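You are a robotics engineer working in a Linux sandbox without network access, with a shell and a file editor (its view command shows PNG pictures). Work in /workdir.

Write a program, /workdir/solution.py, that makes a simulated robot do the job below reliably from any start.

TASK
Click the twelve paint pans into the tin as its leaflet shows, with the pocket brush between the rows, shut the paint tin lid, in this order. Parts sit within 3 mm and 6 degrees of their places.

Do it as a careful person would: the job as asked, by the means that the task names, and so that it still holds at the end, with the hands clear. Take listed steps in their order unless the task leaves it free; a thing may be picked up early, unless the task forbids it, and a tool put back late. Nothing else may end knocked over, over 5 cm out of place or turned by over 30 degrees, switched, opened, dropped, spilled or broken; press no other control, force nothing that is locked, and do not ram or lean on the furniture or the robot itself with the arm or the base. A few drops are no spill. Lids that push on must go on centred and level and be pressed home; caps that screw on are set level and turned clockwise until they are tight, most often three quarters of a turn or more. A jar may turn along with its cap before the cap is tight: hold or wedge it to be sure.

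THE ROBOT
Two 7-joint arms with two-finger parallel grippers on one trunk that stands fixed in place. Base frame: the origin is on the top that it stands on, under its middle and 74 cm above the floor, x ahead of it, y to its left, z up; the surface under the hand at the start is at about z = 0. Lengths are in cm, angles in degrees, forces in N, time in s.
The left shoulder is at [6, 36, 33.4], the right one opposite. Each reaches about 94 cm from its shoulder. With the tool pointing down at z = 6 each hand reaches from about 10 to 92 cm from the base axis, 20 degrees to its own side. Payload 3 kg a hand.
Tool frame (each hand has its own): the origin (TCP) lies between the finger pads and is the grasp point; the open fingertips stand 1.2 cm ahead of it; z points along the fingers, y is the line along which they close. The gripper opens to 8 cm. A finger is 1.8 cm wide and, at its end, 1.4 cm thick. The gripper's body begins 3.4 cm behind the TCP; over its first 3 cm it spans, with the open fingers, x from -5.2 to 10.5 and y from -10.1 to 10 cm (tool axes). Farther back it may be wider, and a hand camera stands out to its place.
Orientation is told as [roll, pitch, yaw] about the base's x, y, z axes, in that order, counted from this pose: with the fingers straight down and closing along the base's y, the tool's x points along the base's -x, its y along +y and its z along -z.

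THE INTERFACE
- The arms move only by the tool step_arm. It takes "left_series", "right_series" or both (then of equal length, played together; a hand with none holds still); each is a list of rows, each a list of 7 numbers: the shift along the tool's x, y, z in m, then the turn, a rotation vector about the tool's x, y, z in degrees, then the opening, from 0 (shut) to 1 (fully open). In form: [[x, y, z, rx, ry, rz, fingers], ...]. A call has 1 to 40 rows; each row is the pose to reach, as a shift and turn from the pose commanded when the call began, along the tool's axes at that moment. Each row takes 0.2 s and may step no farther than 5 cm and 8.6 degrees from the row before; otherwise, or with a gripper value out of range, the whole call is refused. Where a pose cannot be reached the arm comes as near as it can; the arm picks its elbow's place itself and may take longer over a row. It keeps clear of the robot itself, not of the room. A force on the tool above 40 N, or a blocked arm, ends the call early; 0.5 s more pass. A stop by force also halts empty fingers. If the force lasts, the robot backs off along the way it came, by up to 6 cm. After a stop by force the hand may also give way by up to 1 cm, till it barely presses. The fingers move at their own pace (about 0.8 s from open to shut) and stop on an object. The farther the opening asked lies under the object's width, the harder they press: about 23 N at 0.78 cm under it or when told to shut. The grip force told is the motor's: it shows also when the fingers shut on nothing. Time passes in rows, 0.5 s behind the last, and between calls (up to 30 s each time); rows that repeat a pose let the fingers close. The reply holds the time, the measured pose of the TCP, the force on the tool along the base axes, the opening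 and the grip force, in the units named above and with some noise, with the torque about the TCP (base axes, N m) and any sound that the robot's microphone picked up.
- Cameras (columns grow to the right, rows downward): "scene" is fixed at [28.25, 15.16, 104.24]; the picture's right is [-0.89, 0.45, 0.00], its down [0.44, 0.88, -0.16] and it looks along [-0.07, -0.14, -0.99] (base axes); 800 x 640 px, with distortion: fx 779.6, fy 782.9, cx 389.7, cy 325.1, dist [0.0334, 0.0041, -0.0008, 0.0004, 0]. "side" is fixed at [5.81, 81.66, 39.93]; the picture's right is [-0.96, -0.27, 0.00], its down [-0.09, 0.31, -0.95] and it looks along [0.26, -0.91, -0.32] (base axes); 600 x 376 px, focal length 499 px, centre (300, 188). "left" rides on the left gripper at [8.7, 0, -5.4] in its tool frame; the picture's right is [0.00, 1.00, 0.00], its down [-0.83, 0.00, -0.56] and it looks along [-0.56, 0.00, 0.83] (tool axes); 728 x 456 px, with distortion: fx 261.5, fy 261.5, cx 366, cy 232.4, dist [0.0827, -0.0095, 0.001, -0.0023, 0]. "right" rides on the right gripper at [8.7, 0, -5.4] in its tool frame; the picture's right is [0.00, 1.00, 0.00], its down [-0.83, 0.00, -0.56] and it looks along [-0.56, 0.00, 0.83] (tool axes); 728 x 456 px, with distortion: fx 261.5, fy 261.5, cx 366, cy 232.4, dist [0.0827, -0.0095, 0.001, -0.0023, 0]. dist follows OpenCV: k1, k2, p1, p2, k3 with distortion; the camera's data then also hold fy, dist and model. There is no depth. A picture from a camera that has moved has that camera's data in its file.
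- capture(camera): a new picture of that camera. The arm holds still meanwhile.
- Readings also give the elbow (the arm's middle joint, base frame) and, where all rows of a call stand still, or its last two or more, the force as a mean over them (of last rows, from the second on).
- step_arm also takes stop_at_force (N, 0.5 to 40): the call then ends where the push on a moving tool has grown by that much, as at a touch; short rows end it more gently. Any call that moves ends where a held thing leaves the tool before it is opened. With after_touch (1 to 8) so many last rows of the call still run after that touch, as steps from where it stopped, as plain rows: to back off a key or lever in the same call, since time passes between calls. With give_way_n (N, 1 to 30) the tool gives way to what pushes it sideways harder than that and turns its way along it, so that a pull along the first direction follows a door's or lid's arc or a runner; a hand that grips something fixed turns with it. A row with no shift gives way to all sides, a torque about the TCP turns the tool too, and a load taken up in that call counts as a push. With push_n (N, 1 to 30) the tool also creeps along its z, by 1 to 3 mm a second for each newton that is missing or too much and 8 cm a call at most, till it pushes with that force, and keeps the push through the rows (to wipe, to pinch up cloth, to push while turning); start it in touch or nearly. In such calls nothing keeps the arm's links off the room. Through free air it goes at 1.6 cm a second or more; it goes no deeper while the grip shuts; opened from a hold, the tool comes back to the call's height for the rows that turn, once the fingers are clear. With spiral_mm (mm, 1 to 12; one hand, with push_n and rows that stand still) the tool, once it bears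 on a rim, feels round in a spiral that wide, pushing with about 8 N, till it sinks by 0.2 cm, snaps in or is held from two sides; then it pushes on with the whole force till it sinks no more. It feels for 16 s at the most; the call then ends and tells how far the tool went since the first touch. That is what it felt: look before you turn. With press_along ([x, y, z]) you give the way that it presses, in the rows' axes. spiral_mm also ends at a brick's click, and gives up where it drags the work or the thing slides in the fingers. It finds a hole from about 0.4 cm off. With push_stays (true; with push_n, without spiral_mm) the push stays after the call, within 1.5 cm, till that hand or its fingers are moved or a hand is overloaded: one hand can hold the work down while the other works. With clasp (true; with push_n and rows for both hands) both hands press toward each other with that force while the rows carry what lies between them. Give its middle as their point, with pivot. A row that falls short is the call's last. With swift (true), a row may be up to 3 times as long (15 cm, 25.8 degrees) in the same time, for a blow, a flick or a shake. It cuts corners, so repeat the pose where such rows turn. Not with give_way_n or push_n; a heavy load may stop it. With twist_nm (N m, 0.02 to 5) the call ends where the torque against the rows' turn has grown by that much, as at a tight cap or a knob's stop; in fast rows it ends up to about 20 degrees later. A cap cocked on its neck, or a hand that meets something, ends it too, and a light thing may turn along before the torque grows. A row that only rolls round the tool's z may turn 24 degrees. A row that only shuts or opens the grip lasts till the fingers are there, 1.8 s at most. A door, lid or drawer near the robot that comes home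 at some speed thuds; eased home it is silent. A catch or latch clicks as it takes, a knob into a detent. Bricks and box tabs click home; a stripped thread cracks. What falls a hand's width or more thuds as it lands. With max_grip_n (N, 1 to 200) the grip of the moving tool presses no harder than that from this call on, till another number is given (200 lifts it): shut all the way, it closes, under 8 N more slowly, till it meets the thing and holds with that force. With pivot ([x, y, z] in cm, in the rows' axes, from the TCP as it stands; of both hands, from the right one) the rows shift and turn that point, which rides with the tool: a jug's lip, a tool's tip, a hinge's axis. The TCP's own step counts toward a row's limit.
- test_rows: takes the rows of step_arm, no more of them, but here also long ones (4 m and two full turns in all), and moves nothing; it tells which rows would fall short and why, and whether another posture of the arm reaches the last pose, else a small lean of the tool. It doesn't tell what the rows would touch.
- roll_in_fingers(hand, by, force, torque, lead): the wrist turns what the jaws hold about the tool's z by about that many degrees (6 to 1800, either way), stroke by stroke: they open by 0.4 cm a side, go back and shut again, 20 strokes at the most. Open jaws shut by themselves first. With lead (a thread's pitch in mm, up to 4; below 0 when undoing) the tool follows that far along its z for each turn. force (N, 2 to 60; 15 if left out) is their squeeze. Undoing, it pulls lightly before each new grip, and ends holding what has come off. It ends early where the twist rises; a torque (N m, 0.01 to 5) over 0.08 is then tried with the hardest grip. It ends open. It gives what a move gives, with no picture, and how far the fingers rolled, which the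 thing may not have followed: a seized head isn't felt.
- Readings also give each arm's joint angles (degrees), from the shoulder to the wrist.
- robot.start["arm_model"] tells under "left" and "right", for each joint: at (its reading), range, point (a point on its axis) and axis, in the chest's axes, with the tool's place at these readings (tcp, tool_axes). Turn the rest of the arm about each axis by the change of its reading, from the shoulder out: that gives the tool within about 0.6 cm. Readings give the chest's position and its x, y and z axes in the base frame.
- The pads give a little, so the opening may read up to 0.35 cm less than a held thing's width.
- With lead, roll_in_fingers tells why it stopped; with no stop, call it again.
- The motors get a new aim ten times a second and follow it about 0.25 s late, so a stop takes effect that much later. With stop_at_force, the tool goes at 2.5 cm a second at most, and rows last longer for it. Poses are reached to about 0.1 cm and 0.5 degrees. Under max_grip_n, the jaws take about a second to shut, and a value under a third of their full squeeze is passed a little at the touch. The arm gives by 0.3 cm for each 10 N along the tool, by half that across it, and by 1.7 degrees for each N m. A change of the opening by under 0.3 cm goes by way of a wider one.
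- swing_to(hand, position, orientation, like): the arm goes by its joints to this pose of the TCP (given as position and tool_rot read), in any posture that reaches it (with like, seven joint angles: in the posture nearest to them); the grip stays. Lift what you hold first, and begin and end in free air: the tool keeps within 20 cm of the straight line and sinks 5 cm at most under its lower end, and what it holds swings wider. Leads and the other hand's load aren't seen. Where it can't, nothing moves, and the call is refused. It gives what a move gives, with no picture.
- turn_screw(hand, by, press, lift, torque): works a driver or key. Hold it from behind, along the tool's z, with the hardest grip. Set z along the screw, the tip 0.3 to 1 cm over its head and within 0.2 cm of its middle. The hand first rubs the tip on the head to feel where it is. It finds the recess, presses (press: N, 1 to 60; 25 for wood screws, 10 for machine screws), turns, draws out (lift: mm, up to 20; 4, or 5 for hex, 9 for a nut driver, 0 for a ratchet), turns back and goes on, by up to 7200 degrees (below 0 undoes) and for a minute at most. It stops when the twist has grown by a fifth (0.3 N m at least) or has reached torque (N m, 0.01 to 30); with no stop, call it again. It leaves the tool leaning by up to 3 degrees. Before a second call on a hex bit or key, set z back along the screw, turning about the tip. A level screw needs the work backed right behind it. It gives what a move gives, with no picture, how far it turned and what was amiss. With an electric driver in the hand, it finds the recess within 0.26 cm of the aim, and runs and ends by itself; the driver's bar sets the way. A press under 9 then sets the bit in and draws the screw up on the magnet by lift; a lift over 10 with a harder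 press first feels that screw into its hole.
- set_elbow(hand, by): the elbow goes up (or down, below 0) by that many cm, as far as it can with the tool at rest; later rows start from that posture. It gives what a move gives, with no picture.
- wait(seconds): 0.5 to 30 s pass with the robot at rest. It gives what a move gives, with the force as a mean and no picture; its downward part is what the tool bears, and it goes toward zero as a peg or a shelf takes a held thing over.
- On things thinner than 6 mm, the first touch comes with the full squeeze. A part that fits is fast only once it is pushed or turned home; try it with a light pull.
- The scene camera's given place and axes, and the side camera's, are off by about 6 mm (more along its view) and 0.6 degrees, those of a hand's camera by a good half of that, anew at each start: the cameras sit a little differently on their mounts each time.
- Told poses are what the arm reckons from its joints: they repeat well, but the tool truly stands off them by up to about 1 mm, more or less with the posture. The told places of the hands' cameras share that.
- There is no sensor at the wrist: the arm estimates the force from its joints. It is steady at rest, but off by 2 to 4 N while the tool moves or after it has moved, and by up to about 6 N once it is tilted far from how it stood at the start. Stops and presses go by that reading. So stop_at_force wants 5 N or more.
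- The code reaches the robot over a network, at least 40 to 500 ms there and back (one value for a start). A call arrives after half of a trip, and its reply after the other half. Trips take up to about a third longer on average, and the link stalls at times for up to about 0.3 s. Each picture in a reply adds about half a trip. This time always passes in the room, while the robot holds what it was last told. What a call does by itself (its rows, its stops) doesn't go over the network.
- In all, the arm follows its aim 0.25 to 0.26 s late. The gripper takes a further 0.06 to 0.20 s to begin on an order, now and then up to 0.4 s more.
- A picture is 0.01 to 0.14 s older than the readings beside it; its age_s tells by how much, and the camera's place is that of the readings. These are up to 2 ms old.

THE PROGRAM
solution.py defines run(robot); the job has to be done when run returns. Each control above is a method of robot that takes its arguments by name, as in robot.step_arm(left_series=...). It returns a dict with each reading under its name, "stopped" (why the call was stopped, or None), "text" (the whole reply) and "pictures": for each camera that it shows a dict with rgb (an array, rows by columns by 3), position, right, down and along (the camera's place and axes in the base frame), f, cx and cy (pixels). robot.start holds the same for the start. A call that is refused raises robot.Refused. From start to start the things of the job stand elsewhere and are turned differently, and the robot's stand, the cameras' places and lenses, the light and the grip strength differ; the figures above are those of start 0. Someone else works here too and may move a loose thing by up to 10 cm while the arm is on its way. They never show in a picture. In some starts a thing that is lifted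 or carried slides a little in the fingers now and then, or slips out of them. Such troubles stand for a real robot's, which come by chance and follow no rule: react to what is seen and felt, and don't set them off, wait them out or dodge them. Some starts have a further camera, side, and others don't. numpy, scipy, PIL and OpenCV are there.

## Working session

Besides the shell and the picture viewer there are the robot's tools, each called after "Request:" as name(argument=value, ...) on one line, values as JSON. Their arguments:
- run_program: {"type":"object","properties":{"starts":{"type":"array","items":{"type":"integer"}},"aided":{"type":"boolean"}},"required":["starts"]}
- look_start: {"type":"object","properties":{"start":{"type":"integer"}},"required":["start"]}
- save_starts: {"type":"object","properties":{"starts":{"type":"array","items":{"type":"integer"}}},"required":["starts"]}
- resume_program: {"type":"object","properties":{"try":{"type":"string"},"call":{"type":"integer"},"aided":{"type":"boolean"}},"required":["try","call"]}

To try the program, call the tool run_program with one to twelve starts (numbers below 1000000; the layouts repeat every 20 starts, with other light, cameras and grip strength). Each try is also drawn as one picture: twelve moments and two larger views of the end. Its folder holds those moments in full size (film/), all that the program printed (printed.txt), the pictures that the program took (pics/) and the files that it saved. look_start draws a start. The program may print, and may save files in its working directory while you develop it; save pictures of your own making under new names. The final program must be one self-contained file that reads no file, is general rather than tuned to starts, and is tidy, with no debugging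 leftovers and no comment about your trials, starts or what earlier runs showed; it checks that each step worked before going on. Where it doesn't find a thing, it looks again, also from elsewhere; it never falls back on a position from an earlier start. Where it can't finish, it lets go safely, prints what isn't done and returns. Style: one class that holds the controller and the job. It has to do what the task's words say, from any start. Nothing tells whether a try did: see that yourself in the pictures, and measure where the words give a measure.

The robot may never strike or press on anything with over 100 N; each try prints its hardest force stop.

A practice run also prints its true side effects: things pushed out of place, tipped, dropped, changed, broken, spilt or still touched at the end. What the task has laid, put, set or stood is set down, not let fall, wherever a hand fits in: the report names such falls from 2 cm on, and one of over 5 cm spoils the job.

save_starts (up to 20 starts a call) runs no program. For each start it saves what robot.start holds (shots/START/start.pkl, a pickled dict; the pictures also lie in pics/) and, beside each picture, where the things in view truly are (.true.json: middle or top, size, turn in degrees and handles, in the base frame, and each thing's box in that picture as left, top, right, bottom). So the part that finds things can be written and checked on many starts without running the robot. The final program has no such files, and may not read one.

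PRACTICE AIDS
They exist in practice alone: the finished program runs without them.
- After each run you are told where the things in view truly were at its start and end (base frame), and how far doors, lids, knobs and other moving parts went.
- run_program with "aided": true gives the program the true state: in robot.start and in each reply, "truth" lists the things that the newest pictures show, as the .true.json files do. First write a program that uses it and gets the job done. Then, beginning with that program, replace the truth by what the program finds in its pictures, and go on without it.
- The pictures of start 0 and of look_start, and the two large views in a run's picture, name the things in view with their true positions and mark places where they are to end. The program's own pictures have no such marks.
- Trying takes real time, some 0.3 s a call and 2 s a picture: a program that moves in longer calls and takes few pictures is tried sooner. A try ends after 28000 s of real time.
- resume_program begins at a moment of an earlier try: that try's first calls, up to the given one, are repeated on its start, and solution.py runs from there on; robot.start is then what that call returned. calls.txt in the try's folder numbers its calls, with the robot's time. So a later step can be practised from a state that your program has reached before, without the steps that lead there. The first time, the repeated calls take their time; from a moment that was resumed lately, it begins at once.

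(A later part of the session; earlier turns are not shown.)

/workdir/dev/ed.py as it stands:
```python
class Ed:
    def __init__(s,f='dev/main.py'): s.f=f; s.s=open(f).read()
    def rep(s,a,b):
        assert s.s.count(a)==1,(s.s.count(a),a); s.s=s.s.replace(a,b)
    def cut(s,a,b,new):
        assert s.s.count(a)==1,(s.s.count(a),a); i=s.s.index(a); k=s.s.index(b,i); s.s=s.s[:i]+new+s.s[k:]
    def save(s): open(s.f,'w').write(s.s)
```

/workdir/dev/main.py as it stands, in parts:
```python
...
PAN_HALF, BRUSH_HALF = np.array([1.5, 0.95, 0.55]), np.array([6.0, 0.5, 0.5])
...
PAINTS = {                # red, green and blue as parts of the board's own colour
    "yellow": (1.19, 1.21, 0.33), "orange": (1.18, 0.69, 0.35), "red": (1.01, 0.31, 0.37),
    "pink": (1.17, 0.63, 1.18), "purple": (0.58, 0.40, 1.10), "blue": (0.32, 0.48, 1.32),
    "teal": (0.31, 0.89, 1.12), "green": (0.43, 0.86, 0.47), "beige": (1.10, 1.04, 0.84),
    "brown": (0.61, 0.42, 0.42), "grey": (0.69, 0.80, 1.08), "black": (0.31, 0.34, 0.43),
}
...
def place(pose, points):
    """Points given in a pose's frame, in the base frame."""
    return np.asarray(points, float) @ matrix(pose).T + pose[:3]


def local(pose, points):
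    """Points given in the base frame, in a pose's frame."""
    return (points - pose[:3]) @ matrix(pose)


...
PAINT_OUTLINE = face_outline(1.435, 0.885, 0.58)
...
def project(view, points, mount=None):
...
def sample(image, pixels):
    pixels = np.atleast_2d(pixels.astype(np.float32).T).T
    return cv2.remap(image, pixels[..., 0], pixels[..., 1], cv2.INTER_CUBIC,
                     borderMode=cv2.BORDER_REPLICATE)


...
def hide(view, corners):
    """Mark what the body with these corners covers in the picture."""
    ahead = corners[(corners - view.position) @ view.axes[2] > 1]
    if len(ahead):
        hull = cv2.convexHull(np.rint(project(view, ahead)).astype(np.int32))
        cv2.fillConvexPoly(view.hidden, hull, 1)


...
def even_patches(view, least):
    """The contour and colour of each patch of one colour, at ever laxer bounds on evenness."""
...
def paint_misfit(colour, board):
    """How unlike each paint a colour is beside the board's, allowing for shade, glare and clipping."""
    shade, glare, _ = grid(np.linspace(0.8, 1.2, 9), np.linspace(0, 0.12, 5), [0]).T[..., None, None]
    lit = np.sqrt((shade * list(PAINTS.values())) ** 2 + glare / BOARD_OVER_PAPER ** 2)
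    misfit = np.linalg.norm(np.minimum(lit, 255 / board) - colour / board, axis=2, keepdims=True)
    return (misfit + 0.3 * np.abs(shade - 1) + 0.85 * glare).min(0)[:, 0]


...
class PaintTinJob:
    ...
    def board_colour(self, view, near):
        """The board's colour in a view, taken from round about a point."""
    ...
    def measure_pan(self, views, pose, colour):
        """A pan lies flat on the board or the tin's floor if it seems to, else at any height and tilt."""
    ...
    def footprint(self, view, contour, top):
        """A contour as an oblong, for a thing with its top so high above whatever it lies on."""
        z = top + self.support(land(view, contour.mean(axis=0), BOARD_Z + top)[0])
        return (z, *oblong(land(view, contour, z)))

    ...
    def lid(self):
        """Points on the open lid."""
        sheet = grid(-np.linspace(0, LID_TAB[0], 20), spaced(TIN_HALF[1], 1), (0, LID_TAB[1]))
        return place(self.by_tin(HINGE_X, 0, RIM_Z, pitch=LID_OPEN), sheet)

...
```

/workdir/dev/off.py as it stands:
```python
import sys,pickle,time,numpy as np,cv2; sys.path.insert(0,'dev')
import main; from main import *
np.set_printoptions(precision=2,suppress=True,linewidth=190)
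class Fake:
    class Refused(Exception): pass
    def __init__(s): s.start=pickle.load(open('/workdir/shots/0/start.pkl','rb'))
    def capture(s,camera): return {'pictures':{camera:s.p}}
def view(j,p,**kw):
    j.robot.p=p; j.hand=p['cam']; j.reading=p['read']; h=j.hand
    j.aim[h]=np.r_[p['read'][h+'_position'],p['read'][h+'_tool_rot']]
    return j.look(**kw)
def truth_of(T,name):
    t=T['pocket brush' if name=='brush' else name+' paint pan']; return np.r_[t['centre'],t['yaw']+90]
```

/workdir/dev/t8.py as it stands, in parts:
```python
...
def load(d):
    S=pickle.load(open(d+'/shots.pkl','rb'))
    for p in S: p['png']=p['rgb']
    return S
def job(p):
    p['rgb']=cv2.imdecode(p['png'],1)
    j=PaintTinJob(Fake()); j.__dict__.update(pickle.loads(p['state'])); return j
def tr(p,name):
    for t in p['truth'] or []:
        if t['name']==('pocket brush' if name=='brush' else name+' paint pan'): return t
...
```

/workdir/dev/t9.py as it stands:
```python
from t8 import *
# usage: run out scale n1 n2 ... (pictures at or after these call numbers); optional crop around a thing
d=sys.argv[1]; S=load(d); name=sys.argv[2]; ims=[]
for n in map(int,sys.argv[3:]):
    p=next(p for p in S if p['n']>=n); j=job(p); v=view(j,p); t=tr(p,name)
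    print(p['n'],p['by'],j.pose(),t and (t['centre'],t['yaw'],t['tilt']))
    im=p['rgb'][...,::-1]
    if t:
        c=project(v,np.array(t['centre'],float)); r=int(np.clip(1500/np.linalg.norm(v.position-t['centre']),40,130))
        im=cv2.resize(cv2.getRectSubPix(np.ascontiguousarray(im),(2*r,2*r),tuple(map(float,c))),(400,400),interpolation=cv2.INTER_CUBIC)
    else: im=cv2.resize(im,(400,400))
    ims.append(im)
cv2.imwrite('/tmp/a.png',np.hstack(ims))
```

Request:
run_program(starts=[43,45,49,53,56,58], aided=true)

```text
start 43: the program ran to its end; ended at 609 s after 384 calls; force stops 0; side effects: none; picture: runs/036_start43/film.png
truly, at the start (base frame, cm): pocket brush middle [35.5, -23.5, 1.3], turned -90.0 degrees; yellow paint pan middle [26.4, -16.3, 1.4], turned 99.0 degrees; orange paint pan middle [20.0, 16.0, 1.4], turned -92.0 degrees; red paint pan middle [19.4, -28.0, 1.4], turned 8.0 degrees; pink paint pan middle [28.0, 22.0, 1.4], turned -83.0 degrees; purple paint pan middle [20.0, 10.0, 1.4], turned -98.0 degrees; blue paint pan middle [28.0, -23.0, 1.4], turned -88.0 degrees; teal paint pan middle [28.0, 16.0, 1.4], turned -89.0 degrees; green paint pan middle [19.5, -15.1, 1.4], turned 30.0 degrees; beige paint pan middle [28.0, 10.0, 1.4], turned -95.0 degrees; brown paint pan middle [28.0, -29.0, 1.4], turned -82.0 degrees; grey paint pan middle [20.0, -23.0, 1.4], turned -91.0 degrees; black paint pan middle [18.4, 23.6, 1.4], turned -133.0 degrees; paint tin lid middle [35.3, -3.5, 6.3], turned to 125.0 degrees (shut 0.0, open 125.0); paint tin leaflet middle [57.7, -2.9, 13.3], turned -91.0 degrees
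truly, at the end (base frame, cm): pocket brush middle [25.6, -3.5, 1.7], turned -90.0 degrees; yellow paint pan middle [28.4, 2.0, 1.8], turned -90.0 degrees; orange paint pan middle [28.4, -0.2, 1.8], turned -90.0 degrees; red paint pan middle [28.4, -2.4, 1.8], turned 90.0 degrees; pink paint pan middle [28.4, -4.6, 1.8], turned -90.0 degrees; purple paint pan middle [28.4, -6.8, 1.8], turned -90.0 degrees; blue paint pan middle [28.4, -9.1, 1.8], turned -90.0 degrees; teal paint pan middle [22.8, 2.0, 1.8], turned -90.0 degrees; green paint pan middle [22.8, -0.2, 1.8], turned 90.0 degrees; beige paint pan middle [22.8, -2.4, 1.8], turned -90.0 degrees; brown paint pan middle [22.8, -4.6, 1.8], turned -90.0 degrees; grey paint pan middle [22.8, -6.8, 1.8], turned 90.0 degrees; black paint pan middle [22.8, -9.1, 1.8], turned 90.0 degrees; paint tin lid middle [25.5, -3.5, 2.6], turned to -0.0 degrees (shut 0.0, open 125.0); door lever middle [72.2, 71.1, 28.1], turned to -0.0 degrees (shut 0.0, open 40.0)
truly, parts that move: paint tin lid turns from 0 (shut) to 125 (open) degrees: 125 at the start, -0 to 125 on the way, -0 at the end; door lever turns from 0 (shut) to 40 (open) degrees: -0 at the start, -0 to -0 on the way, -0 at the end
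#113 put brown l OK seen-exp [ 0.12 -0.06  0.08] ag 0.82 ('true-exp', array([ 0.12, -0.04,  0.04]), 'yaw 0 tilt 0')
#215 home_in failed grey [ 19.93 -23.09   1.35   0.     0.    -0.72] None [ 20.  -23.    1.4 -91.    0. ]
#302 put red l OK seen-exp [-0.29 -0.02 -0.06] ag 0.95 ('true-exp', array([-0.04,  0.05, -0.15]), 'yaw 0 tilt 0')
#337 put black r OK seen-exp [-0.17 -0.03  0.09] ag 0.80 ('true-exp', array([ 0.03,  0.01, -0.09]), 'yaw -0 tilt 0')
#366 nudge brush 1 OK [ 25.5  -3.5   1.7 -90.    8. ]
 #375 l [23.03, -3.52, 4.66] heard: click
brush [ 25.6  -3.5   1.7 -90.    6. ]
The tin is filled and shut.
calls 384 t 608.4

start 45: the program ran to its end; ended at 491 s after 378 calls; force stops 0; side effects: none; picture: runs/036_start45/film.png
truly, at the start (base frame, cm): pocket brush middle [35.5, -23.5, 1.3], turned -90.0 degrees; yellow paint pan middle [28.0, -17.0, 1.4], turned -94.0 degrees; orange paint pan middle [20.0, 16.0, 1.4], turned -92.0 degrees; red paint pan middle [20.0, -29.0, 1.4], turned -85.0 degrees; pink paint pan middle [28.0, 22.0, 1.4], turned -83.0 degrees; purple paint pan middle [20.0, 10.0, 1.4], turned -98.0 degrees; blue paint pan middle [28.0, -23.0, 1.4], turned -88.0 degrees; teal paint pan middle [28.0, 16.0, 1.4], turned -89.0 degrees; green paint pan middle [18.0, -15.7, 1.4], turned 84.0 degrees; beige paint pan middle [28.0, 10.0, 1.4], turned -95.0 degrees; brown paint pan middle [28.0, -29.0, 1.4], turned -82.0 degrees; grey paint pan middle [18.2, -24.5, 1.4], turned 18.0 degrees; black paint pan middle [19.1, 22.5, 1.4], turned 105.0 degrees; paint tin lid middle [35.3, -3.5, 6.3], turned to 125.0 degrees (shut 0.0, open 125.0); paint tin leaflet middle [57.0, -1.1, 13.3], turned -92.0 degrees; paint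 tin drawing board middle [30.0, -3.5, 0.7], turned -90.0 degrees
truly, at the end (base frame, cm): pocket brush middle [25.5, -3.4, 1.7], turned -90.0 degrees; yellow paint pan middle [28.4, 2.1, 1.8], turned 90.0 degrees; orange paint pan middle [28.4, -0.2, 1.8], turned -90.0 degrees; red paint pan middle [28.4, -2.4, 1.8], turned -90.0 degrees; pink paint pan middle [28.4, -4.6, 1.8], turned -90.0 degrees; purple paint pan middle [28.4, -6.8, 1.8], turned -90.0 degrees; blue paint pan middle [28.4, -9.0, 1.8], turned -90.0 degrees; teal paint pan middle [22.8, 2.1, 1.8], turned -90.0 degrees; green paint pan middle [22.8, -0.2, 1.8], turned 90.0 degrees; beige paint pan middle [22.8, -2.4, 1.8], turned -90.0 degrees; brown paint pan middle [22.8, -4.6, 1.8], turned -90.0 degrees; grey paint pan middle [22.8, -6.8, 1.8], turned 91.0 degrees; black paint pan middle [22.8, -9.0, 1.8], turned 90.0 degrees; paint tin lid middle [25.5, -3.5, 2.6], turned to -0.0 degrees (shut 0.0, open 125.0)
truly, parts that move: paint tin lid turns from 0 (shut) to 125 (open) degrees: 125 at the start, -0 to 125 on the way, -0 at the end
#150 put yellow l OK seen-exp [ 0.12 -0.09 -0.2 ] ag 0.43 ('true-exp', array([0.05, 0.01, 0.03]), 'yaw -0 tilt 0')
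#313 home_in failed grey [ 22.58 -25.6    1.37   0.     0.   -29.9 ] None [ 22.5 -25.7   1.4  60.    0. ]
#333 put grey l OK seen-exp [-0.06 -0.12  0.14] ag 0.23 ('true-exp', array([-0.11,  0.02,  0.06]), 'yaw 0 tilt 0')
#360 nudge brush 1 OK [ 25.5  -3.4   1.7 -90.   32. ]
 #369 l [23.25, -3.61, 4.71] heard: click
brush [ 25.5  -3.4   1.7 -90.   30. ]
The tin is filled and shut.
calls 378 t 490.9

start 49: the program ran to its end; ended at 705 s after 389 calls; force stops 0; side effects: none; picture: runs/036_start49/film.png
truly, at the start (base frame, cm): pocket brush middle [35.5, -18.5, 1.3], turned -90.0 degrees; yellow paint pan middle [28.0, -12.0, 1.4], turned -94.0 degrees; orange paint pan middle [18.0, 22.6, 1.4], turned 76.0 degrees; red paint pan middle [20.0, -24.0, 1.4], turned -85.0 degrees; pink paint pan middle [28.0, 27.0, 1.4], turned -83.0 degrees; purple paint pan middle [20.0, 15.0, 1.4], turned -98.0 degrees; blue paint pan middle [26.1, -17.5, 1.4], turned 46.0 degrees; teal paint pan middle [28.0, 21.0, 1.4], turned -89.0 degrees; green paint pan middle [20.0, -12.0, 1.4], turned -97.0 degrees; beige paint pan middle [28.0, 15.0, 1.4], turned -95.0 degrees; brown paint pan middle [28.0, -24.0, 1.4], turned -82.0 degrees; grey paint pan middle [20.0, -18.0, 1.4], turned -91.0 degrees; black paint pan middle [20.0, 27.0, 1.4], turned -86.0 degrees; paint tin lid middle [35.3, 1.5, 6.3], turned to 125.0 degrees (shut 0.0, open 125.0); paint tin leaflet middle [57.3, -2.2, 13.3], turned -91.0 degrees
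truly, at the end (base frame, cm): pocket brush middle [25.6, 1.5, 1.7], turned -90.0 degrees; yellow paint pan middle [28.4, 7.1, 1.8], turned 90.0 degrees; orange paint pan middle [28.4, 4.8, 1.8], turned 90.0 degrees; red paint pan middle [28.4, 2.6, 1.8], turned -90.0 degrees; pink paint pan middle [28.4, 0.4, 1.8], turned -90.0 degrees; purple paint pan middle [28.4, -1.8, 1.8], turned -90.0 degrees; blue paint pan middle [28.4, -4.0, 1.8], turned 91.0 degrees; teal paint pan middle [22.8, 7.1, 1.8], turned -90.0 degrees; green paint pan middle [22.8, 4.8, 1.8], turned -90.0 degrees; beige paint pan middle [22.8, 2.6, 1.8], turned -91.0 degrees; brown paint pan middle [22.8, 0.4, 1.8], turned -90.0 degrees; grey paint pan middle [22.8, -1.8, 1.8], turned -89.0 degrees; black paint pan middle [22.8, -4.0, 1.8], turned -90.0 degrees; paint tin lid middle [25.5, 1.5, 2.6], turned to -0.0 degrees (shut 0.0, open 125.0)
truly, parts that move: paint tin lid turns from 0 (shut) to 125 (open) degrees: 125 at the start, -0 to 125 on the way, -0 at the end
#156 put yellow l -- seen-exp [0.14 0.02 0.38] ag 0.52 ('true-exp', array([ 0.15, -0.01,  0.03]), 'yaw 1 tilt 0')
#167 nudge yellow 1 OK [28.3  7.   1.8 90.   0. ]
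#231 home_in failed purple [20.   14.99  1.35  0.    0.   -7.96] [ 28.08  16.02   1.35   0.     0.   -24.23] [  28.    16.     1.4 -114.     0. ]
#371 nudge brush 1 OK [ 25.6   1.5   1.7 -90.    0. ]
 #380 l [23.22, 1.53, 4.63] heard: click
brush [ 25.6   1.5   1.7 -90.    4. ]
The tin is filled and shut.
calls 389 t 704.4

start 53: the program ran to its end; ended at 476 s after 359 calls; force stops 0; side effects: none; picture: runs/036_start53/film.png
truly, at the start (base frame, cm): pocket brush middle [35.5, -23.5, 1.3], turned -90.0 degrees; yellow paint pan middle [28.5, -17.9, 1.4], turned 40.0 degrees; orange paint pan middle [20.5, 17.5, 1.4], turned 5.0 degrees; red paint pan middle [20.0, -29.0, 1.4], turned -85.0 degrees; pink paint pan middle [28.0, 22.0, 1.4], turned -83.0 degrees; purple paint pan middle [21.5, 11.1, 1.4], turned 140.0 degrees; blue paint pan middle [28.0, -23.0, 1.4], turned -88.0 degrees; teal paint pan middle [28.0, 16.0, 1.4], turned -89.0 degrees; green paint pan middle [20.0, -17.0, 1.4], turned -97.0 degrees; beige paint pan middle [28.0, 10.0, 1.4], turned -95.0 degrees; brown paint pan middle [28.0, -29.0, 1.4], turned -82.0 degrees; grey paint pan middle [20.0, -23.0, 1.4], turned -91.0 degrees; black paint pan middle [20.0, 22.0, 1.4], turned -86.0 degrees; paint tin lid middle [35.3, -3.5, 6.3], turned to 125.0 degrees (shut 0.0, open 125.0); paint tin leaflet middle [57.2, -5.1, 13.3], turned -88.0 degrees; paint tin drawing board middle [30.0, -3.5, 0.7], turned -90.0 degrees
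truly, at the end (base frame, cm): pocket brush middle [25.6, -3.6, 1.7], turned -90.0 degrees; yellow paint pan middle [28.4, 2.0, 1.8], turned 90.0 degrees; orange paint pan middle [28.4, -0.2, 1.8], turned -90.0 degrees; red paint pan middle [28.4, -2.4, 1.8], turned -90.0 degrees; pink paint pan middle [28.4, -4.6, 1.8], turned -90.0 degrees; purple paint pan middle [28.4, -6.8, 1.8], turned 90.0 degrees; blue paint pan middle [28.4, -9.1, 1.8], turned -90.0 degrees; teal paint pan middle [22.8, 2.0, 1.8], turned -90.0 degrees; green paint pan middle [22.8, -0.2, 1.8], turned -90.0 degrees; beige paint pan middle [22.8, -2.4, 1.8], turned -90.0 degrees; brown paint pan middle [22.8, -4.6, 1.8], turned -90.0 degrees; grey paint pan middle [22.8, -6.8, 1.8], turned -90.0 degrees; black paint pan middle [22.8, -9.1, 1.8], turned -90.0 degrees; paint tin lid middle [25.5, -3.5, 2.6], turned to -0.0 degrees (shut 0.0, open 125.0)
truly, parts that move: paint tin lid turns from 0 (shut) to 125 (open) degrees: 125 at the start, -0 to 125 on the way, -0 at the end
#341 nudge brush 1 OK [ 25.5  -3.6   1.7 -90.   30. ]
 #350 l [23.13, -3.53, 4.72] heard: click
brush [ 25.6  -3.6   1.7 -90.   37. ]
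The tin is filled and shut.
calls 359 t 476.4

start 56: the program ran to its end; ended at 619 s after 391 calls; force stops 0; side effects: none; picture: runs/036_start56/film.png
truly, at the start (base frame, cm): pocket brush middle [40.5, -33.5, 1.3], turned -90.0 degrees; yellow paint pan middle [33.0, -27.0, 1.4], turned -94.0 degrees; orange paint pan middle [25.0, 6.0, 1.4], turned -92.0 degrees; red paint pan middle [26.8, -39.9, 1.4], turned -152.0 degrees; pink paint pan middle [32.6, 10.4, 1.4], turned 152.0 degrees; purple paint pan middle [25.0, 0.0, 1.4], turned -98.0 degrees; blue paint pan middle [33.0, -33.0, 1.4], turned -88.0 degrees; teal paint pan middle [33.0, 6.0, 1.4], turned -89.0 degrees; green paint pan middle [25.0, -27.0, 1.4], turned -97.0 degrees; beige paint pan middle [33.0, 0.0, 1.4], turned -95.0 degrees; brown paint pan middle [33.0, -39.0, 1.4], turned -82.0 degrees; grey paint pan middle [25.0, -33.0, 1.4], turned -91.0 degrees; black paint pan middle [25.0, 12.0, 1.4], turned -86.0 degrees; paint tin lid middle [40.3, -13.5, 6.3], turned to 125.0 degrees (shut 0.0, open 125.0); paint tin leaflet middle [62.8, -6.8, 13.3], turned -90.0 degrees; paint tin drawing board middle [35.0, -13.5, 0.7], turned -90.0 degrees
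truly, at the end (base frame, cm): pocket brush middle [30.6, -13.5, 1.7], turned -90.0 degrees; yellow paint pan middle [33.4, -8.0, 1.8], turned 90.0 degrees; orange paint pan middle [33.4, -10.2, 1.8], turned -89.0 degrees; red paint pan middle [33.4, -12.4, 1.8], turned -90.0 degrees; pink paint pan middle [33.4, -14.6, 1.8], turned 90.0 degrees; purple paint pan middle [33.4, -16.8, 1.8], turned -90.0 degrees; blue paint pan middle [33.4, -19.1, 1.8], turned -90.0 degrees; teal paint pan middle [27.8, -8.0, 1.8], turned -89.0 degrees; green paint pan middle [27.8, -10.2, 1.8], turned -90.0 degrees; beige paint pan middle [27.8, -12.4, 1.8], turned -90.0 degrees; brown paint pan middle [27.8, -14.6, 1.8], turned -90.0 degrees; grey paint pan middle [27.8, -16.8, 1.8], turned 90.0 degrees; black paint pan middle [27.8, -19.1, 1.8], turned -90.0 degrees; paint tin lid middle [30.5, -13.5, 2.6], turned to -0.0 degrees (shut 0.0, open 125.0)
truly, parts that move: paint tin lid turns from 0 (shut) to 125 (open) degrees: 125 at the start, -0 to 125 on the way, -0 at the end
#213 put yellow l OK seen-exp [-0.14  0.01  0.07] ag 0.86 ('true-exp', array([ 0.03, -0.07, -0.04]), 'yaw 0 tilt 0')
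#266 home_in failed grey [ 24.88 -32.94   1.35   0.     0.    -0.97] None [ 25.  -33.    1.4 -91.    0. ]
#285 home_in failed grey [ 30.52 -31.46   1.31   0.     0.     0.  ] None [ 30.6 -31.5   1.4 -90.    0. ]
#309 put grey l OK seen-exp [-0.25  0.05  0.11] ag 0.20 ('true-exp', array([ 0.02, -0.06, -0.06]), 'yaw -0 tilt 0')
#373 nudge brush 1 OK [ 30.5 -13.5   1.7 -90.    0. ]
 #382 l [28.01, -13.47, 4.67] heard: click
brush [ 30.6 -13.5   1.7 -90.    2. ]
The tin is filled and shut.
calls 391 t 618.9

start 58: the program ran to its end; ended at 543 s after 373 calls; force stops 0; side effects: none; picture: runs/036_start58/film.png
truly, at the start (base frame, cm): pocket brush middle [35.5, -18.5, 1.3], turned -90.0 degrees; yellow paint pan middle [28.0, -12.0, 1.4], turned -94.0 degrees; orange paint pan middle [20.0, 21.0, 1.4], turned -92.0 degrees; red paint pan middle [20.0, -24.0, 1.4], turned -85.0 degrees; pink paint pan middle [28.0, 27.0, 1.4], turned -83.0 degrees; purple paint pan middle [20.0, 15.0, 1.4], turned -98.0 degrees; blue paint pan middle [28.8, -19.7, 1.4], turned 114.0 degrees; teal paint pan middle [28.0, 21.0, 1.4], turned -89.0 degrees; green paint pan middle [18.8, -12.6, 1.4], turned 129.0 degrees; beige paint pan middle [28.0, 15.0, 1.4], turned -95.0 degrees; brown paint pan middle [28.0, -24.0, 1.4], turned -82.0 degrees; grey paint pan middle [20.0, -18.0, 1.4], turned -91.0 degrees; black paint pan middle [20.0, 27.0, 1.4], turned -86.0 degrees; paint tin lid middle [35.3, 1.5, 6.3], turned to 125.0 degrees (shut 0.0, open 125.0); paint tin leaflet middle [58.0, 0.0, 13.3], turned -91.0 degrees; paint tin drawing board middle [30.0, 1.5, 0.7], turned -90.0 degrees
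truly, at the end (base frame, cm): pocket brush middle [25.6, 1.5, 1.7], turned -90.0 degrees; yellow paint pan middle [28.4, 7.0, 1.8], turned 90.0 degrees; orange paint pan middle [28.4, 4.8, 1.8], turned -90.0 degrees; red paint pan middle [28.4, 2.6, 1.8], turned 90.0 degrees; pink paint pan middle [28.4, 0.4, 1.8], turned -90.0 degrees; purple paint pan middle [28.4, -1.8, 1.8], turned -90.0 degrees; blue paint pan middle [28.4, -4.1, 1.8], turned 91.0 degrees; teal paint pan middle [22.8, 7.0, 1.8], turned -90.0 degrees; green paint pan middle [22.8, 4.8, 1.8], turned -90.0 degrees; beige paint pan middle [22.8, 2.6, 1.8], turned -90.0 degrees; brown paint pan middle [22.8, 0.4, 1.8], turned -90.0 degrees; grey paint pan middle [22.8, -1.8, 1.8], turned -90.0 degrees; black paint pan middle [22.8, -4.1, 1.8], turned -90.0 degrees; paint tin lid middle [25.5, 1.5, 2.6], turned to -0.0 degrees (shut 0.0, open 125.0)
truly, parts that move: paint tin lid turns from 0 (shut) to 125 (open) degrees: 125 at the start, -0 to 125 on the way, -0 at the end
#95 put green l OK seen-exp [ 0.16  0.05 -0.05] ag 0.68 ('true-exp', array([ 0.11, -0.1 ,  0.11]), 'yaw 0 tilt 0')
 #253 l [19.96, -23.93, 8.08] left hand out of reach, approached as far as the arm can: row 2 (row 2: the arm would meet the robot's body; short by 1.8 cm and 0.0 degrees)
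#257 home_in failed red [ 19.97 -23.92   1.35   0.     0.     5.13] [ 20.02 -23.91   1.35   0.     0.     5.15] [ 20.  -24.    1.4 -85.    0. ]
#352 nudge brush 1 OK [ 25.6   1.5   1.7 -90.    0. ]
 #364 l [23.13, 1.48, 4.69] heard: click
brush [ 25.6   1.5   1.7 -90.    2. ]
The tin is filled and shut.
calls 373 t 542.9
```

```bash
cd /workdir/dev; cat > t14.py <<'E'
from t8 import *
from PIL import Image
def why(j,v,c0):
    for contour, colour in even_patches(v, 40):
        z, middle, heading, length, width, fill = j.footprint(v, contour, 2 * PAN_HALF[2])
        if np.linalg.norm(middle-c0[:2])>0.9 or length<1.5: continue
        pose = np.r_[middle, z - PAN_HALF[2], 0, 0, heading]
        b=j.board_colour(v, pose[:3]); misfit = paint_misfit(colour, b)
        pan = j.measure_pan([v], pose, colour)
        edge, out = PAINT_OUTLINE
        rim = sample(v.rgb, project(v, place(pan.pose, edge[0] + 0.05 * out))[None])[0]
        print('  ',np.array([length,width,fill,*np.sort(misfit)[:2],pan.agreeing,np.mean(rim[:, 2] > colour.min() + 12)]),list(PAINTS)[misfit.argmin()],pan.pose,colour,b)
if __name__=='__main__':
  ims=[]
  for a in sys.argv[1:]:
    d,n,name=a.split(':'); S=load('../runs/'+d); i=next(i for i,p in enumerate(S) if p['n']>=int(n))
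    for p in S[i-1:i+1]:
      j=job(p); v=view(j,p); t=tr(p,name)
      if t is None or p['by']==['put_in']: continue
      c0=np.array(t['centre'],float); print(d,p['n'],p['by'],j.pose()); why(j,v,c0)
      c=project(v,c0); r=int(np.clip(1000/np.linalg.norm(v.position-c0),40,130))
      ims.append(cv2.resize(cv2.getRectSubPix(p['rgb'],(2*r,2*r),tuple(map(float,c))),(300,300),interpolation=cv2.INTER_CUBIC))
  ims+=[ims[0]*0]*(-len(ims)%4)
  Image.fromarray(np.vstack([np.hstack(ims[k:k+4]) for k in range(0,len(ims),4)])).save('/tmp/a.png')
E
python t14.py 036_start43:215:grey 036_start45:313:grey 036_start56:266:grey 036_start56:285:grey
```

```text
036_start43 215 ['home_in'] [ 19.96 -23.08  13.89   0.    -0.1   -0.4 ]
   [2.71 1.65 0.92 0.04 0.37 0.95 0.5 ] grey [ 19.96 -23.07   1.35   0.     0.    -0.77] [145. 139. 136.] [199.67 164.97 122.53]
   [2.82 1.74 0.92 0.04 0.37 0.95 0.5 ] grey [ 19.96 -23.07   1.35   0.     0.    -0.8 ] [145. 139. 136.] [199.67 164.97 122.53]
   [2.89 1.79 0.92 0.04 0.37 0.95 0.5 ] grey [ 19.96 -23.07   1.35   0.     0.    -0.79] [145. 139. 136.] [199.67 164.97 122.53]
036_start45 303 ['home_in'] [  20.03  -24.04    6.11    0.1   -28.1  -162.  ]
   [2.7  1.44 0.93 0.04 0.35 0.86 0.68] grey [ 18.25 -24.56   1.35   0.     0.   -72.35] [128. 127. 129.] [180.86 155.29 115.97]
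   [2.76 1.81 0.81 0.03 0.35 0.86 0.68] grey [ 18.25 -24.56   1.35   0.     0.   -72.33] [128. 127. 128.] [180.86 155.29 115.97]
   [2.8  2.04 0.87 0.03 0.35 0.86 0.68] grey [ 18.25 -24.56   1.35   0.     0.   -72.34] [128. 126. 128.] [180.86 155.29 115.97]
036_start45 313 ['home_in'] [ 22.58 -25.66  13.9   -0.1   -0.1  -29.6 ]
   [2.71 1.63 0.9  0.02 0.36 1.   0.55] grey [ 22.59 -25.8    1.35   0.     0.   -30.77] [144. 146. 149.] [200.89 174.2  132.07]
   [2.78 1.75 0.92 0.03 0.36 1.   0.55] grey [ 22.59 -25.8    1.35   0.     0.   -30.77] [144. 145. 148.] [200.89 174.2  132.07]
   [2.91 1.77 0.94 0.03 0.36 1.   0.55] grey [ 22.59 -25.8    1.35   0.     0.   -30.79] [144. 145. 148.] [200.89 174.2  132.07]
   [2.87 1.95 0.92 0.03 0.36 1.   0.55] grey [ 22.59 -25.8    1.35   0.     0.   -30.78] [144. 145. 148.] [200.89 174.2  132.07]
036_start56 266 ['home_in'] [ 30.27 -32.96  12.79  -0.1  -28.   179.  ]
   [2.11 1.54 0.83 0.05 0.36 1.   0.52] grey [ 25.01 -32.97   1.35   0.     0.    -1.4 ] [122. 112. 110.] [179.6  142.79 107.08]
   [2.58 1.71 0.86 0.04 0.36 1.   0.52] grey [ 25.01 -32.97   1.35   0.     0.    -1.43] [121. 111. 109.] [179.6  142.79 107.08]
   [2.73 1.78 0.9  0.04 0.36 1.   0.52] grey [ 25.01 -32.97   1.35   0.     0.    -1.41] [121. 111. 109.] [179.6  142.79 107.08]
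   [3.08 1.93 0.86 0.04 0.36 1.   0.55] grey [ 25.01 -32.97   1.35   0.     0.    -1.44] [121. 110. 108.] [179.08 142.68 106.46]
036_start56 275 ['home_in'] [ 26.32 -32.93   6.26  -0.4   20.2   -1.3 ]
   [2.8  1.67 0.89 0.06 0.32 1.   0.91] grey [ 24.9  -32.92   1.35   0.     0.    -0.85] [98. 90. 88.] [171.12 134.54  95.59]
   [2.81 1.7  0.95 0.06 0.32 1.   0.91] grey [ 24.9  -32.92   1.35   0.     0.    -0.85] [98. 90. 88.] [171.12 134.54  95.59]
   [2.85 1.73 0.95 0.06 0.32 1.   0.91] grey [ 24.9  -32.92   1.35   0.     0.    -0.85] [98. 90. 88.] [171.12 134.54  95.59]
   [2.85 1.79 0.94 0.06 0.32 1.   0.91] grey [ 24.9  -32.92   1.35   0.     0.    -0.85] [98. 90. 88.] [171.12 134.54  95.59]
036_start56 285 ['home_in'] [ 30.51 -31.47  13.87  -0.3    0.    -0.3 ]
   [2.75 1.7  0.87 0.03 0.38 0.98 0.45] grey [ 30.51 -31.44   1.35   0.     0.    -0.58] [136. 124. 119.] [184.24 145.96 105.93]
   [2.82 1.78 0.89 0.03 0.38 0.98 0.45] grey [ 30.51 -31.44   1.35   0.     0.    -0.59] [136. 124. 119.] [184.24 145.96 105.93]
   [2.96 1.89 0.89 0.03 0.37 0.98 0.45] grey [ 30.51 -31.44   1.35   0.     0.    -0.56] [135. 124. 119.] [184.24 145.96 105.93]
```

View /tmp/a.png

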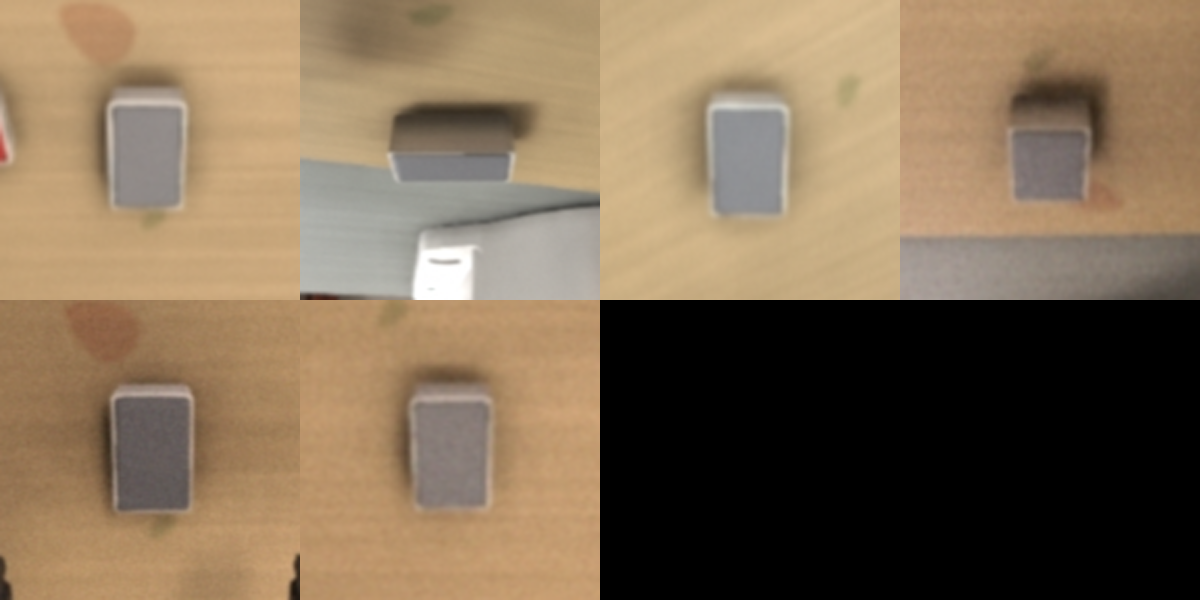

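```bash
cd /workdir/dev; cat > t25.py <<'E'
from t8 import *
import glob
part=int(sys.argv[1]); R=[]
runs=sorted(glob.glob('../runs/022*')+glob.glob('../runs/02[78]*')+glob.glob('../runs/036*')+glob.glob('../runs/017*'))
for d in runs[part::2]:
    try: S=load(d)
    except Exception: continue
    S=[p for p in S if p['by'] in (['search'],['home_in'])]
    for p in S[::max(1,len(S)//22)] if '036' not in d else S:
        j=job(p); v=view(j,p)
        if not p['truth']: continue
        for c in (j.lid(), j.leaflet): hide(v,c)
        taken=[]
        for contour, colour in even_patches(v, 40):
            z, middle, heading, length, width, fill = j.footprint(v, contour, 2 * PAN_HALF[2])
            if not (2.1 < length < 3.6 and 1.0 < width < 2.3 and fill > 0.75) or any(np.linalg.norm(middle - o) < 1 for o in taken): continue
            pose = np.r_[middle, z - PAN_HALF[2], 0, 0, heading]; b=j.board_colour(v, pose[:3])
            misfit = paint_misfit(colour, b)
            if misfit.min() > min(0.28, np.sort(misfit)[1] - 0.07): continue
            name = list(PAINTS)[misfit.argmin()]
            ray=v.position-pose[:3]
            if np.linalg.norm(ray)>min(33,2*ray[2]) or pose[0]<9: continue
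            pan = j.measure_pan([v], pose, colour)
            if pan.agreeing<=0.7: continue
            taken.append(middle)
            if any(np.linalg.norm((pan.pose - j.things[o])[:3]) < 0.6 for o in j.done if o in j.things): continue
            edge, out = PAINT_OUTLINE
            rim = np.array([sample(v.rgb, project(v, place(pan.pose, edge[0] + k * out))[None])[0] for k in (0.02,0.05,0.08)])
            t=tr(p,name); ok=t is not None and np.linalg.norm(np.array(t['centre'][:2])-pan.pose[:2])<0.9
            R.append(dict(d=d,n=p['n'],name=name,ok=ok,rim=rim,colour=colour,b=b,ag=pan.agreeing,mis=misfit.min(),dist=np.linalg.norm(ray),pose=pan.pose,tin=j.tin,done=name in j.done))
pickle.dump(R,open('/tmp/rim%d.pkl'%part,'wb'))
E
(timeout 570 python t25.py 0 & timeout 570 python t25.py 1; wait); cat > t26.py <<'E'
from t8 import *
R=pickle.load(open('/tmp/rim0.pkl','rb'))+pickle.load(open('/tmp/rim1.pkl','rb')); print(len(R))
f=lambda r,t=12: np.mean(r['rim'][1][:,2]>r['colour'].min()+t)
g=lambda r: np.median(r['rim'][1][:,2])-r['colour'].min()
for n in PAINTS:
    T=[r for r in R if r['ok'] and r['name']==n]
    print(n,len(T),np.percentile([f(r) for r in T],[0,2,10,50]),np.percentile([g(r) for r in T],[0,2,10,50]))
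for r in R:
    if not r['ok']: print(r['d'][-11:],r['n'],r['name'],local(r['tin'],r['pose'][:3]),'ag %.2f mis %.2f dist %.0f f %.2f g %.0f'%(r['ag'],r['mis'],r['dist'],f(r),g(r)),r['done'])
E
python t26.py | head -70
```

```text
2870
yellow 312 [0.82 0.98 1.   1.  ] [56.84 61.21 70.3  89.71]
orange 286 [0.66 0.82 1.   1.  ] [59.32 69.33 75.84 96.22]
red 332 [0.7  0.88 1.   1.  ] [ 44.63  60.55  78.   104.79]
pink 222 [0.52 0.79 0.93 1.  ] [13.17 23.21 34.09 48.83]
purple 263 [0.95 0.98 1.   1.  ] [52.68 64.37 75.04 90.39]
blue 161 [1. 1. 1. 1.] [67.04 71.07 75.5  97.73]
teal 183 [0.84 1.   1.   1.  ] [52.51 65.38 74.47 97.26]
green 212 [0.68 0.82 1.   1.  ] [57.37 67.88 76.56 99.47]
beige 176 [0.52 0.88 0.93 1.  ] [13.51 28.62 33.85 46.54]
brown 198 [0.68 0.93 1.   1.  ] [ 50.68  69.37  77.68 100.33]
grey 213 [0.16 0.51 0.64 0.93] [ 1.81 12.36 18.02 33.18]
black 271 [0.66 0.82 0.91 1.  ] [51.46 58.92 69.82 93.04]
017_start19 271 grey [18.85 -4.99  1.44] ag 0.81 mis 0.08 dist 31 f 0.32 g -2 True
017_start23 60 beige [13.28 36.46  2.05] ag 0.84 mis 0.19 dist 32 f 0.00 g 6 False
017_start23 63 beige [ 9.32 -8.12  1.6 ] ag 0.81 mis 0.18 dist 27 f 0.48 g 11 False
017_start25 135 brown [  9.32 -15.66   1.28] ag 0.82 mis 0.22 dist 26 f 0.93 g 71 False
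022_start25 63 beige [ 9.26 -8.04  1.61] ag 0.80 mis 0.19 dist 27 f 0.41 g 11 False
022_start25 116 brown [  9.29 -15.68   1.35] ag 0.70 mis 0.23 dist 26 f 0.91 g 66 False
022_start28 327 beige [ 9.72 12.67  1.35] ag 0.71 mis 0.20 dist 26 f 0.07 g 5 True
027_start23 136 beige [16.08 -9.75  1.38] ag 0.91 mis 0.21 dist 30 f 0.23 g 5 False
027_start23 164 black [0.6  7.69 1.35] ag 0.77 mis 0.11 dist 30 f 0.86 g 84 False
027_start23 380 black [0.56 7.73 1.35] ag 0.70 mis 0.09 dist 30 f 0.86 g 81 False
027_start23 682 beige [ 9.86 -7.99  1.6 ] ag 0.85 mis 0.19 dist 31 f 0.45 g 11 False
027_start28 53 beige [ 9.74 10.45  1.59] ag 0.85 mis 0.20 dist 26 f 0.27 g 9 False
027_start28 62 brown [  8.96 -24.49   1.44] ag 0.88 mis 0.20 dist 30 f 0.89 g 73 False
027_start28 102 beige [ 10.57 -16.05   1.35] ag 0.75 mis 0.19 dist 31 f 0.11 g 6 False
027_start28 129 green [-4.87 -8.17  1.35] ag 0.91 mis 0.10 dist 30 f 0.82 g 138 False
027_start28 170 pink [ 3.87 18.69  1.35] ag 0.82 mis 0.03 dist 23 f 1.00 g 70 False
027_start28 172 pink [ 4.18 19.34  1.49] ag 0.82 mis 0.03 dist 19 f 1.00 g 78 False
027_start28 193 pink [ 4.67 17.75  1.35] ag 1.00 mis 0.03 dist 26 f 1.00 g 44 False
027_start28 210 pink [ 4.36 18.45  1.67] ag 0.86 mis 0.06 dist 16 f 1.00 g 76 False
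027_start28 227 beige [11.83 31.33  1.35] ag 0.72 mis 0.18 dist 29 f 0.00 g 4 True
028_start23 232 orange [0.2  9.46 1.35] ag 0.98 mis 0.10 dist 24 f 0.98 g 68 False
028_start23 350 beige [ 17.53 -11.5    1.6 ] ag 0.90 mis 0.21 dist 27 f 0.07 g 5 True
028_start23 446 beige [ 9.76 -8.02  1.77] ag 0.82 mis 0.19 dist 23 f 0.50 g 12 True
036_start49 254 beige [-7.38 21.07  1.35] ag 1.00 mis 0.21 dist 13 f 1.00 g 53 True
036_start49 329 beige [ 10.6  -16.34   1.35] ag 0.72 mis 0.19 dist 29 f 0.00 g -11 True
017_start26 122 brown [  9.36 -24.54   1.35] ag 0.75 mis 0.21 dist 29 f 0.89 g 36 False
017_start26 216 beige [ 9.35 -7.89  1.56] ag 0.84 mis 0.20 dist 24 f 0.16 g 9 True
017_start26 274 brown [  9.78 -22.23   1.35] ag 0.75 mis 0.19 dist 20 f 0.84 g 46 True
022_start24 277 brown [  9.16 -24.31   1.35] ag 0.77 mis 0.22 dist 26 f 0.86 g 44 True
022_start27 328 brown [  9.36 -15.63   1.35] ag 0.82 mis 0.22 dist 26 f 0.91 g 70 True
022_start32 60 beige [13.29 36.46  2.02] ag 0.88 mis 0.19 dist 32 f 0.00 g 5 False
022_start32 99 beige [ 8.99 -8.04  1.93] ag 0.82 mis 0.19 dist 27 f 0.34 g 10 False
022_start32 296 beige [ 9.63 -7.66  1.35] ag 0.81 mis 0.18 dist 31 f 0.43 g 11 True
027_start26 108 brown [  9.29 -24.58   1.35] ag 0.75 mis 0.22 dist 29 f 0.89 g 35 False
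027_start30 75 beige [  3.03 -14.63   1.35] ag 0.71 mis 0.19 dist 33 f 0.05 g 1 False
027_start30 114 green [ -6.71 -18.32   1.35] ag 1.00 mis 0.05 dist 14 f 1.00 g 110 False
028_start26 175 teal [ 3.37 12.83  1.35] ag 1.00 mis 0.05 dist 15 f 1.00 g 80 False
028_start30 84 beige [11.06 16.89  1.35] ag 0.71 mis 0.19 dist 20 f 0.02 g 5 False
028_start30 221 beige [9.58 9.84 1.35] ag 0.79 mis 0.19 dist 26 f 0.05 g 7 True
036_start45 117 brown [  9.4  -15.59   1.35] ag 0.70 mis 0.23 dist 26 f 0.93 g 84 False
036_start45 319 beige [ 9.44 -7.9   1.31] ag 0.81 mis 0.19 dist 29 f 0.36 g 10 True
```

```bash
cd /workdir/dev; cat > t27.py <<'E'
from t8 import *
R=pickle.load(open('/tmp/rim0.pkl','rb'))+pickle.load(open('/tmp/rim1.pkl','rb'))
f=lambda r,t=12: np.mean(r['rim'][1][:,2]>r['colour'].min()+t)
sc=lambda r: r['ag']-2*r['mis']
for n in PAINTS:
    T=[r for r in R if r['ok'] and r['name']==n]
    print('%7s'%n,'mis',np.percentile([r['mis'] for r in T],[50,90,98,100]),'score',np.percentile([sc(r) for r in T],[0,2,10,50]),'lost',sum(sc(r)<=0.52 for r in T),'near',sum(sc(r)<=0.52 and r['dist']<21 for r in T))
print([ (round(f(r),2),round(f(r,4),2),round(r['dist'])) for r in R if r['name']=='grey' and f(r)<0.6])
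print([(r['name'],round(sc(r),2),round(f(r,4),2)) for r in R if not r['ok'] and sc(r)>0.44])
print([(r['d'][-11:],r['n'],r['name'],round(r['ag'],2),round(r['mis'],2),round(r['dist'])) for r in R if r['ok'] and sc(r)<=0.52 and r['dist']<21])
E
python t27.py | sed 's/np.float64//g'
```

```text
 yellow mis [0.07 0.12 0.17 0.28] score [0.43 0.65 0.75 0.86] lost 1 near 1
 orange mis [0.06 0.1  0.11 0.12] score [0.64 0.74 0.8  0.89] lost 0 near 0
    red mis [0.05 0.08 0.1  0.15] score [0.64 0.78 0.84 0.9 ] lost 0 near 0
   pink mis [0.05 0.07 0.09 0.13] score [0.61 0.75 0.84 0.9 ] lost 0 near 0
 purple mis [0.04 0.08 0.09 0.1 ] score [0.62 0.8  0.85 0.91] lost 0 near 0
   blue mis [0.06 0.09 0.09 0.1 ] score [0.8  0.81 0.83 0.88] lost 0 near 0
   teal mis [0.06 0.09 0.09 0.1 ] score [0.69 0.81 0.83 0.89] lost 0 near 0
  green mis [0.07 0.1  0.12 0.13] score [0.59 0.72 0.79 0.87] lost 0 near 0
  beige mis [0.04 0.06 0.07 0.11] score [0.69 0.77 0.86 0.92] lost 0 near 0
  brown mis [0.05 0.08 0.11 0.13] score [0.51 0.76 0.83 0.9 ] lost 1 near 1
   grey mis [0.04 0.06 0.07 0.12] score [0.71 0.85 0.88 0.93] lost 0 near 0
  black mis [0.04 0.07 0.09 0.11] score [0.76 0.8  0.86 0.93] lost 0 near 0
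[((0.32), (0.43), 31), ((0.55), (0.68), 11), ((0.16), (0.41), 15), ((0.59), (0.66), 27), ((0.57), (0.75), 21), ((0.52), (0.68), 20), ((0.59), (0.98), 22), ((0.5), (0.82), 20), ((0.57), (0.68), 25), ((0.52), (0.64), 20), ((0.45), (0.73), 20), ((0.41), (0.55), 20), ((0.45), (0.7), 20), ((0.59), (0.68), 27), ((0.52), (0.82), 21), ((0.55), (0.73), 20)]
[('grey', (0.64), (0.43)), ('beige', (0.46), (0.8)), ('beige', (0.44), (0.8)), ('beige', (0.5), (0.52)), ('black', (0.56), (0.86)), ('black', (0.52), (0.86)), ('beige', (0.48), (0.82)), ('beige', (0.46), (0.73)), ('brown', (0.48), (0.93)), ('green', (0.71), (0.82)), ('pink', (0.77), (1.0)), ('pink', (0.76), (1.0)), ('pink', (0.94), (1.0)), ('pink', (0.75), (1.0)), ('orange', (0.77), (1.0)), ('beige', (0.48), (0.59)), ('beige', (0.45), (0.73)), ('beige', (0.57), (1.0)), ('beige', (0.45), (0.8)), ('beige', (0.51), (0.61)), ('beige', (0.44), (0.7)), ('beige', (0.44), (0.59)), ('green', (0.89), (1.0)), ('teal', (0.9), (1.0))]
[('028_start23', 561, 'yellow', (0.98), (0.28), 19), ('028_start28', 401, 'brown', (0.75), (0.12), 19)]
```

```bash
cd /workdir; python - <<'E'
import sys; sys.path.insert(0,'dev')
from ed import Ed
e=Ed()
e.rep('''            if pan.agreeing > 0.7 and np.mean(rim[:, 2] > colour.min() + 12) > 0.55:
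''','''            white_rim = np.mean(rim[:, 2] > colour.min() + 3 + np.ptp(colour) / 12) > 0.5
            if white_rim and pan.agreeing > max(0.7, 0.5 + 2 * misfit.min()):
''')
e.save()
E
cd dev; python - <<'E'
from t8 import *
R=pickle.load(open('/tmp/rim0.pkl','rb'))+pickle.load(open('/tmp/rim1.pkl','rb'))
acc=lambda r: np.mean(r['rim'][1][:,2]>r['colour'].min()+3+np.ptp(r['colour'])/12)>0.5 and r['ag']>0.5+2*r['mis']
print('lost',[(r['name'],round(r['dist'])) for r in R if r['ok'] and not acc(r)])
print('false',[(r['d'][-11:],r['n'],r['name']) for r in R if not r['ok'] and acc(r)])
E
python t9.py ../runs/036_start49 yellow 146 148 151 158 162
```

```text
lost [('grey', 15), ('yellow', 19), ('beige', 33)]
false [('027_start23', 164, 'black'), ('027_start23', 380, 'black'), ('027_start28', 129, 'green'), ('027_start28', 170, 'pink'), ('027_start28', 172, 'pink'), ('027_start28', 193, 'pink'), ('027_start28', 210, 'pink'), ('028_start23', 232, 'orange'), ('036_start49', 254, 'beige'), ('027_start30', 114, 'green'), ('028_start26', 175, 'teal')]
147 ['put_in'] [28.26  7.11  4.49 -0.1  -0.2   0.  ] ([28.4, 7.1, 3.7], 91.0, 0)
159 ['search'] [34.36  7.1  13.95 -0.3  20.1  -0.1 ] ([28.5, 7.1, 1.9], 89.0, 5)
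159 ['search'] [34.36  7.1  13.95 -0.3  20.1  -0.1 ] ([28.5, 7.1, 1.9], 89.0, 5)
159 ['search'] [34.36  7.1  13.95 -0.3  20.1  -0.1 ] ([28.5, 7.1, 1.9], 89.0, 5)
174 ['home_in'] [28.07 21.01 14.01 -0.1   0.1   1.4 ] ([28.3, 7.0, 1.8], 90.0, 0)
```

View /tmp/a.png

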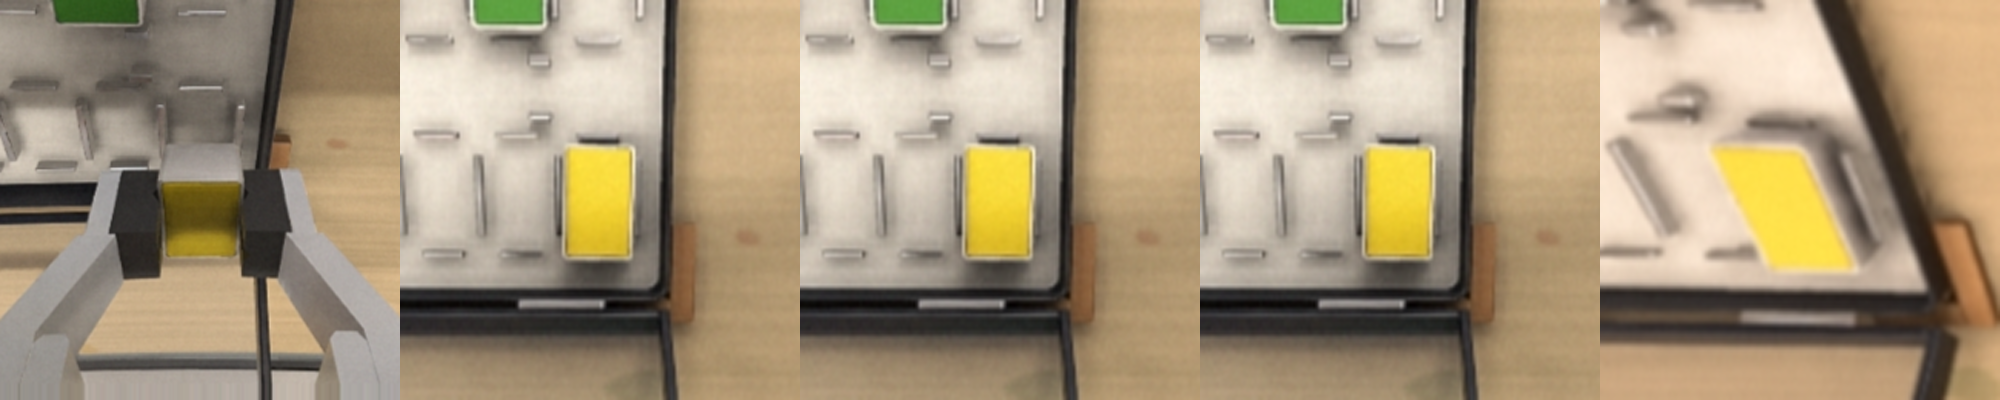

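```bash
cd /workdir; cat dev/main.py dev/log.py dev/drop.py > solution.py; python -c "import ast;ast.parse(open('solution.py').read())"
```

```text
(no output)
```

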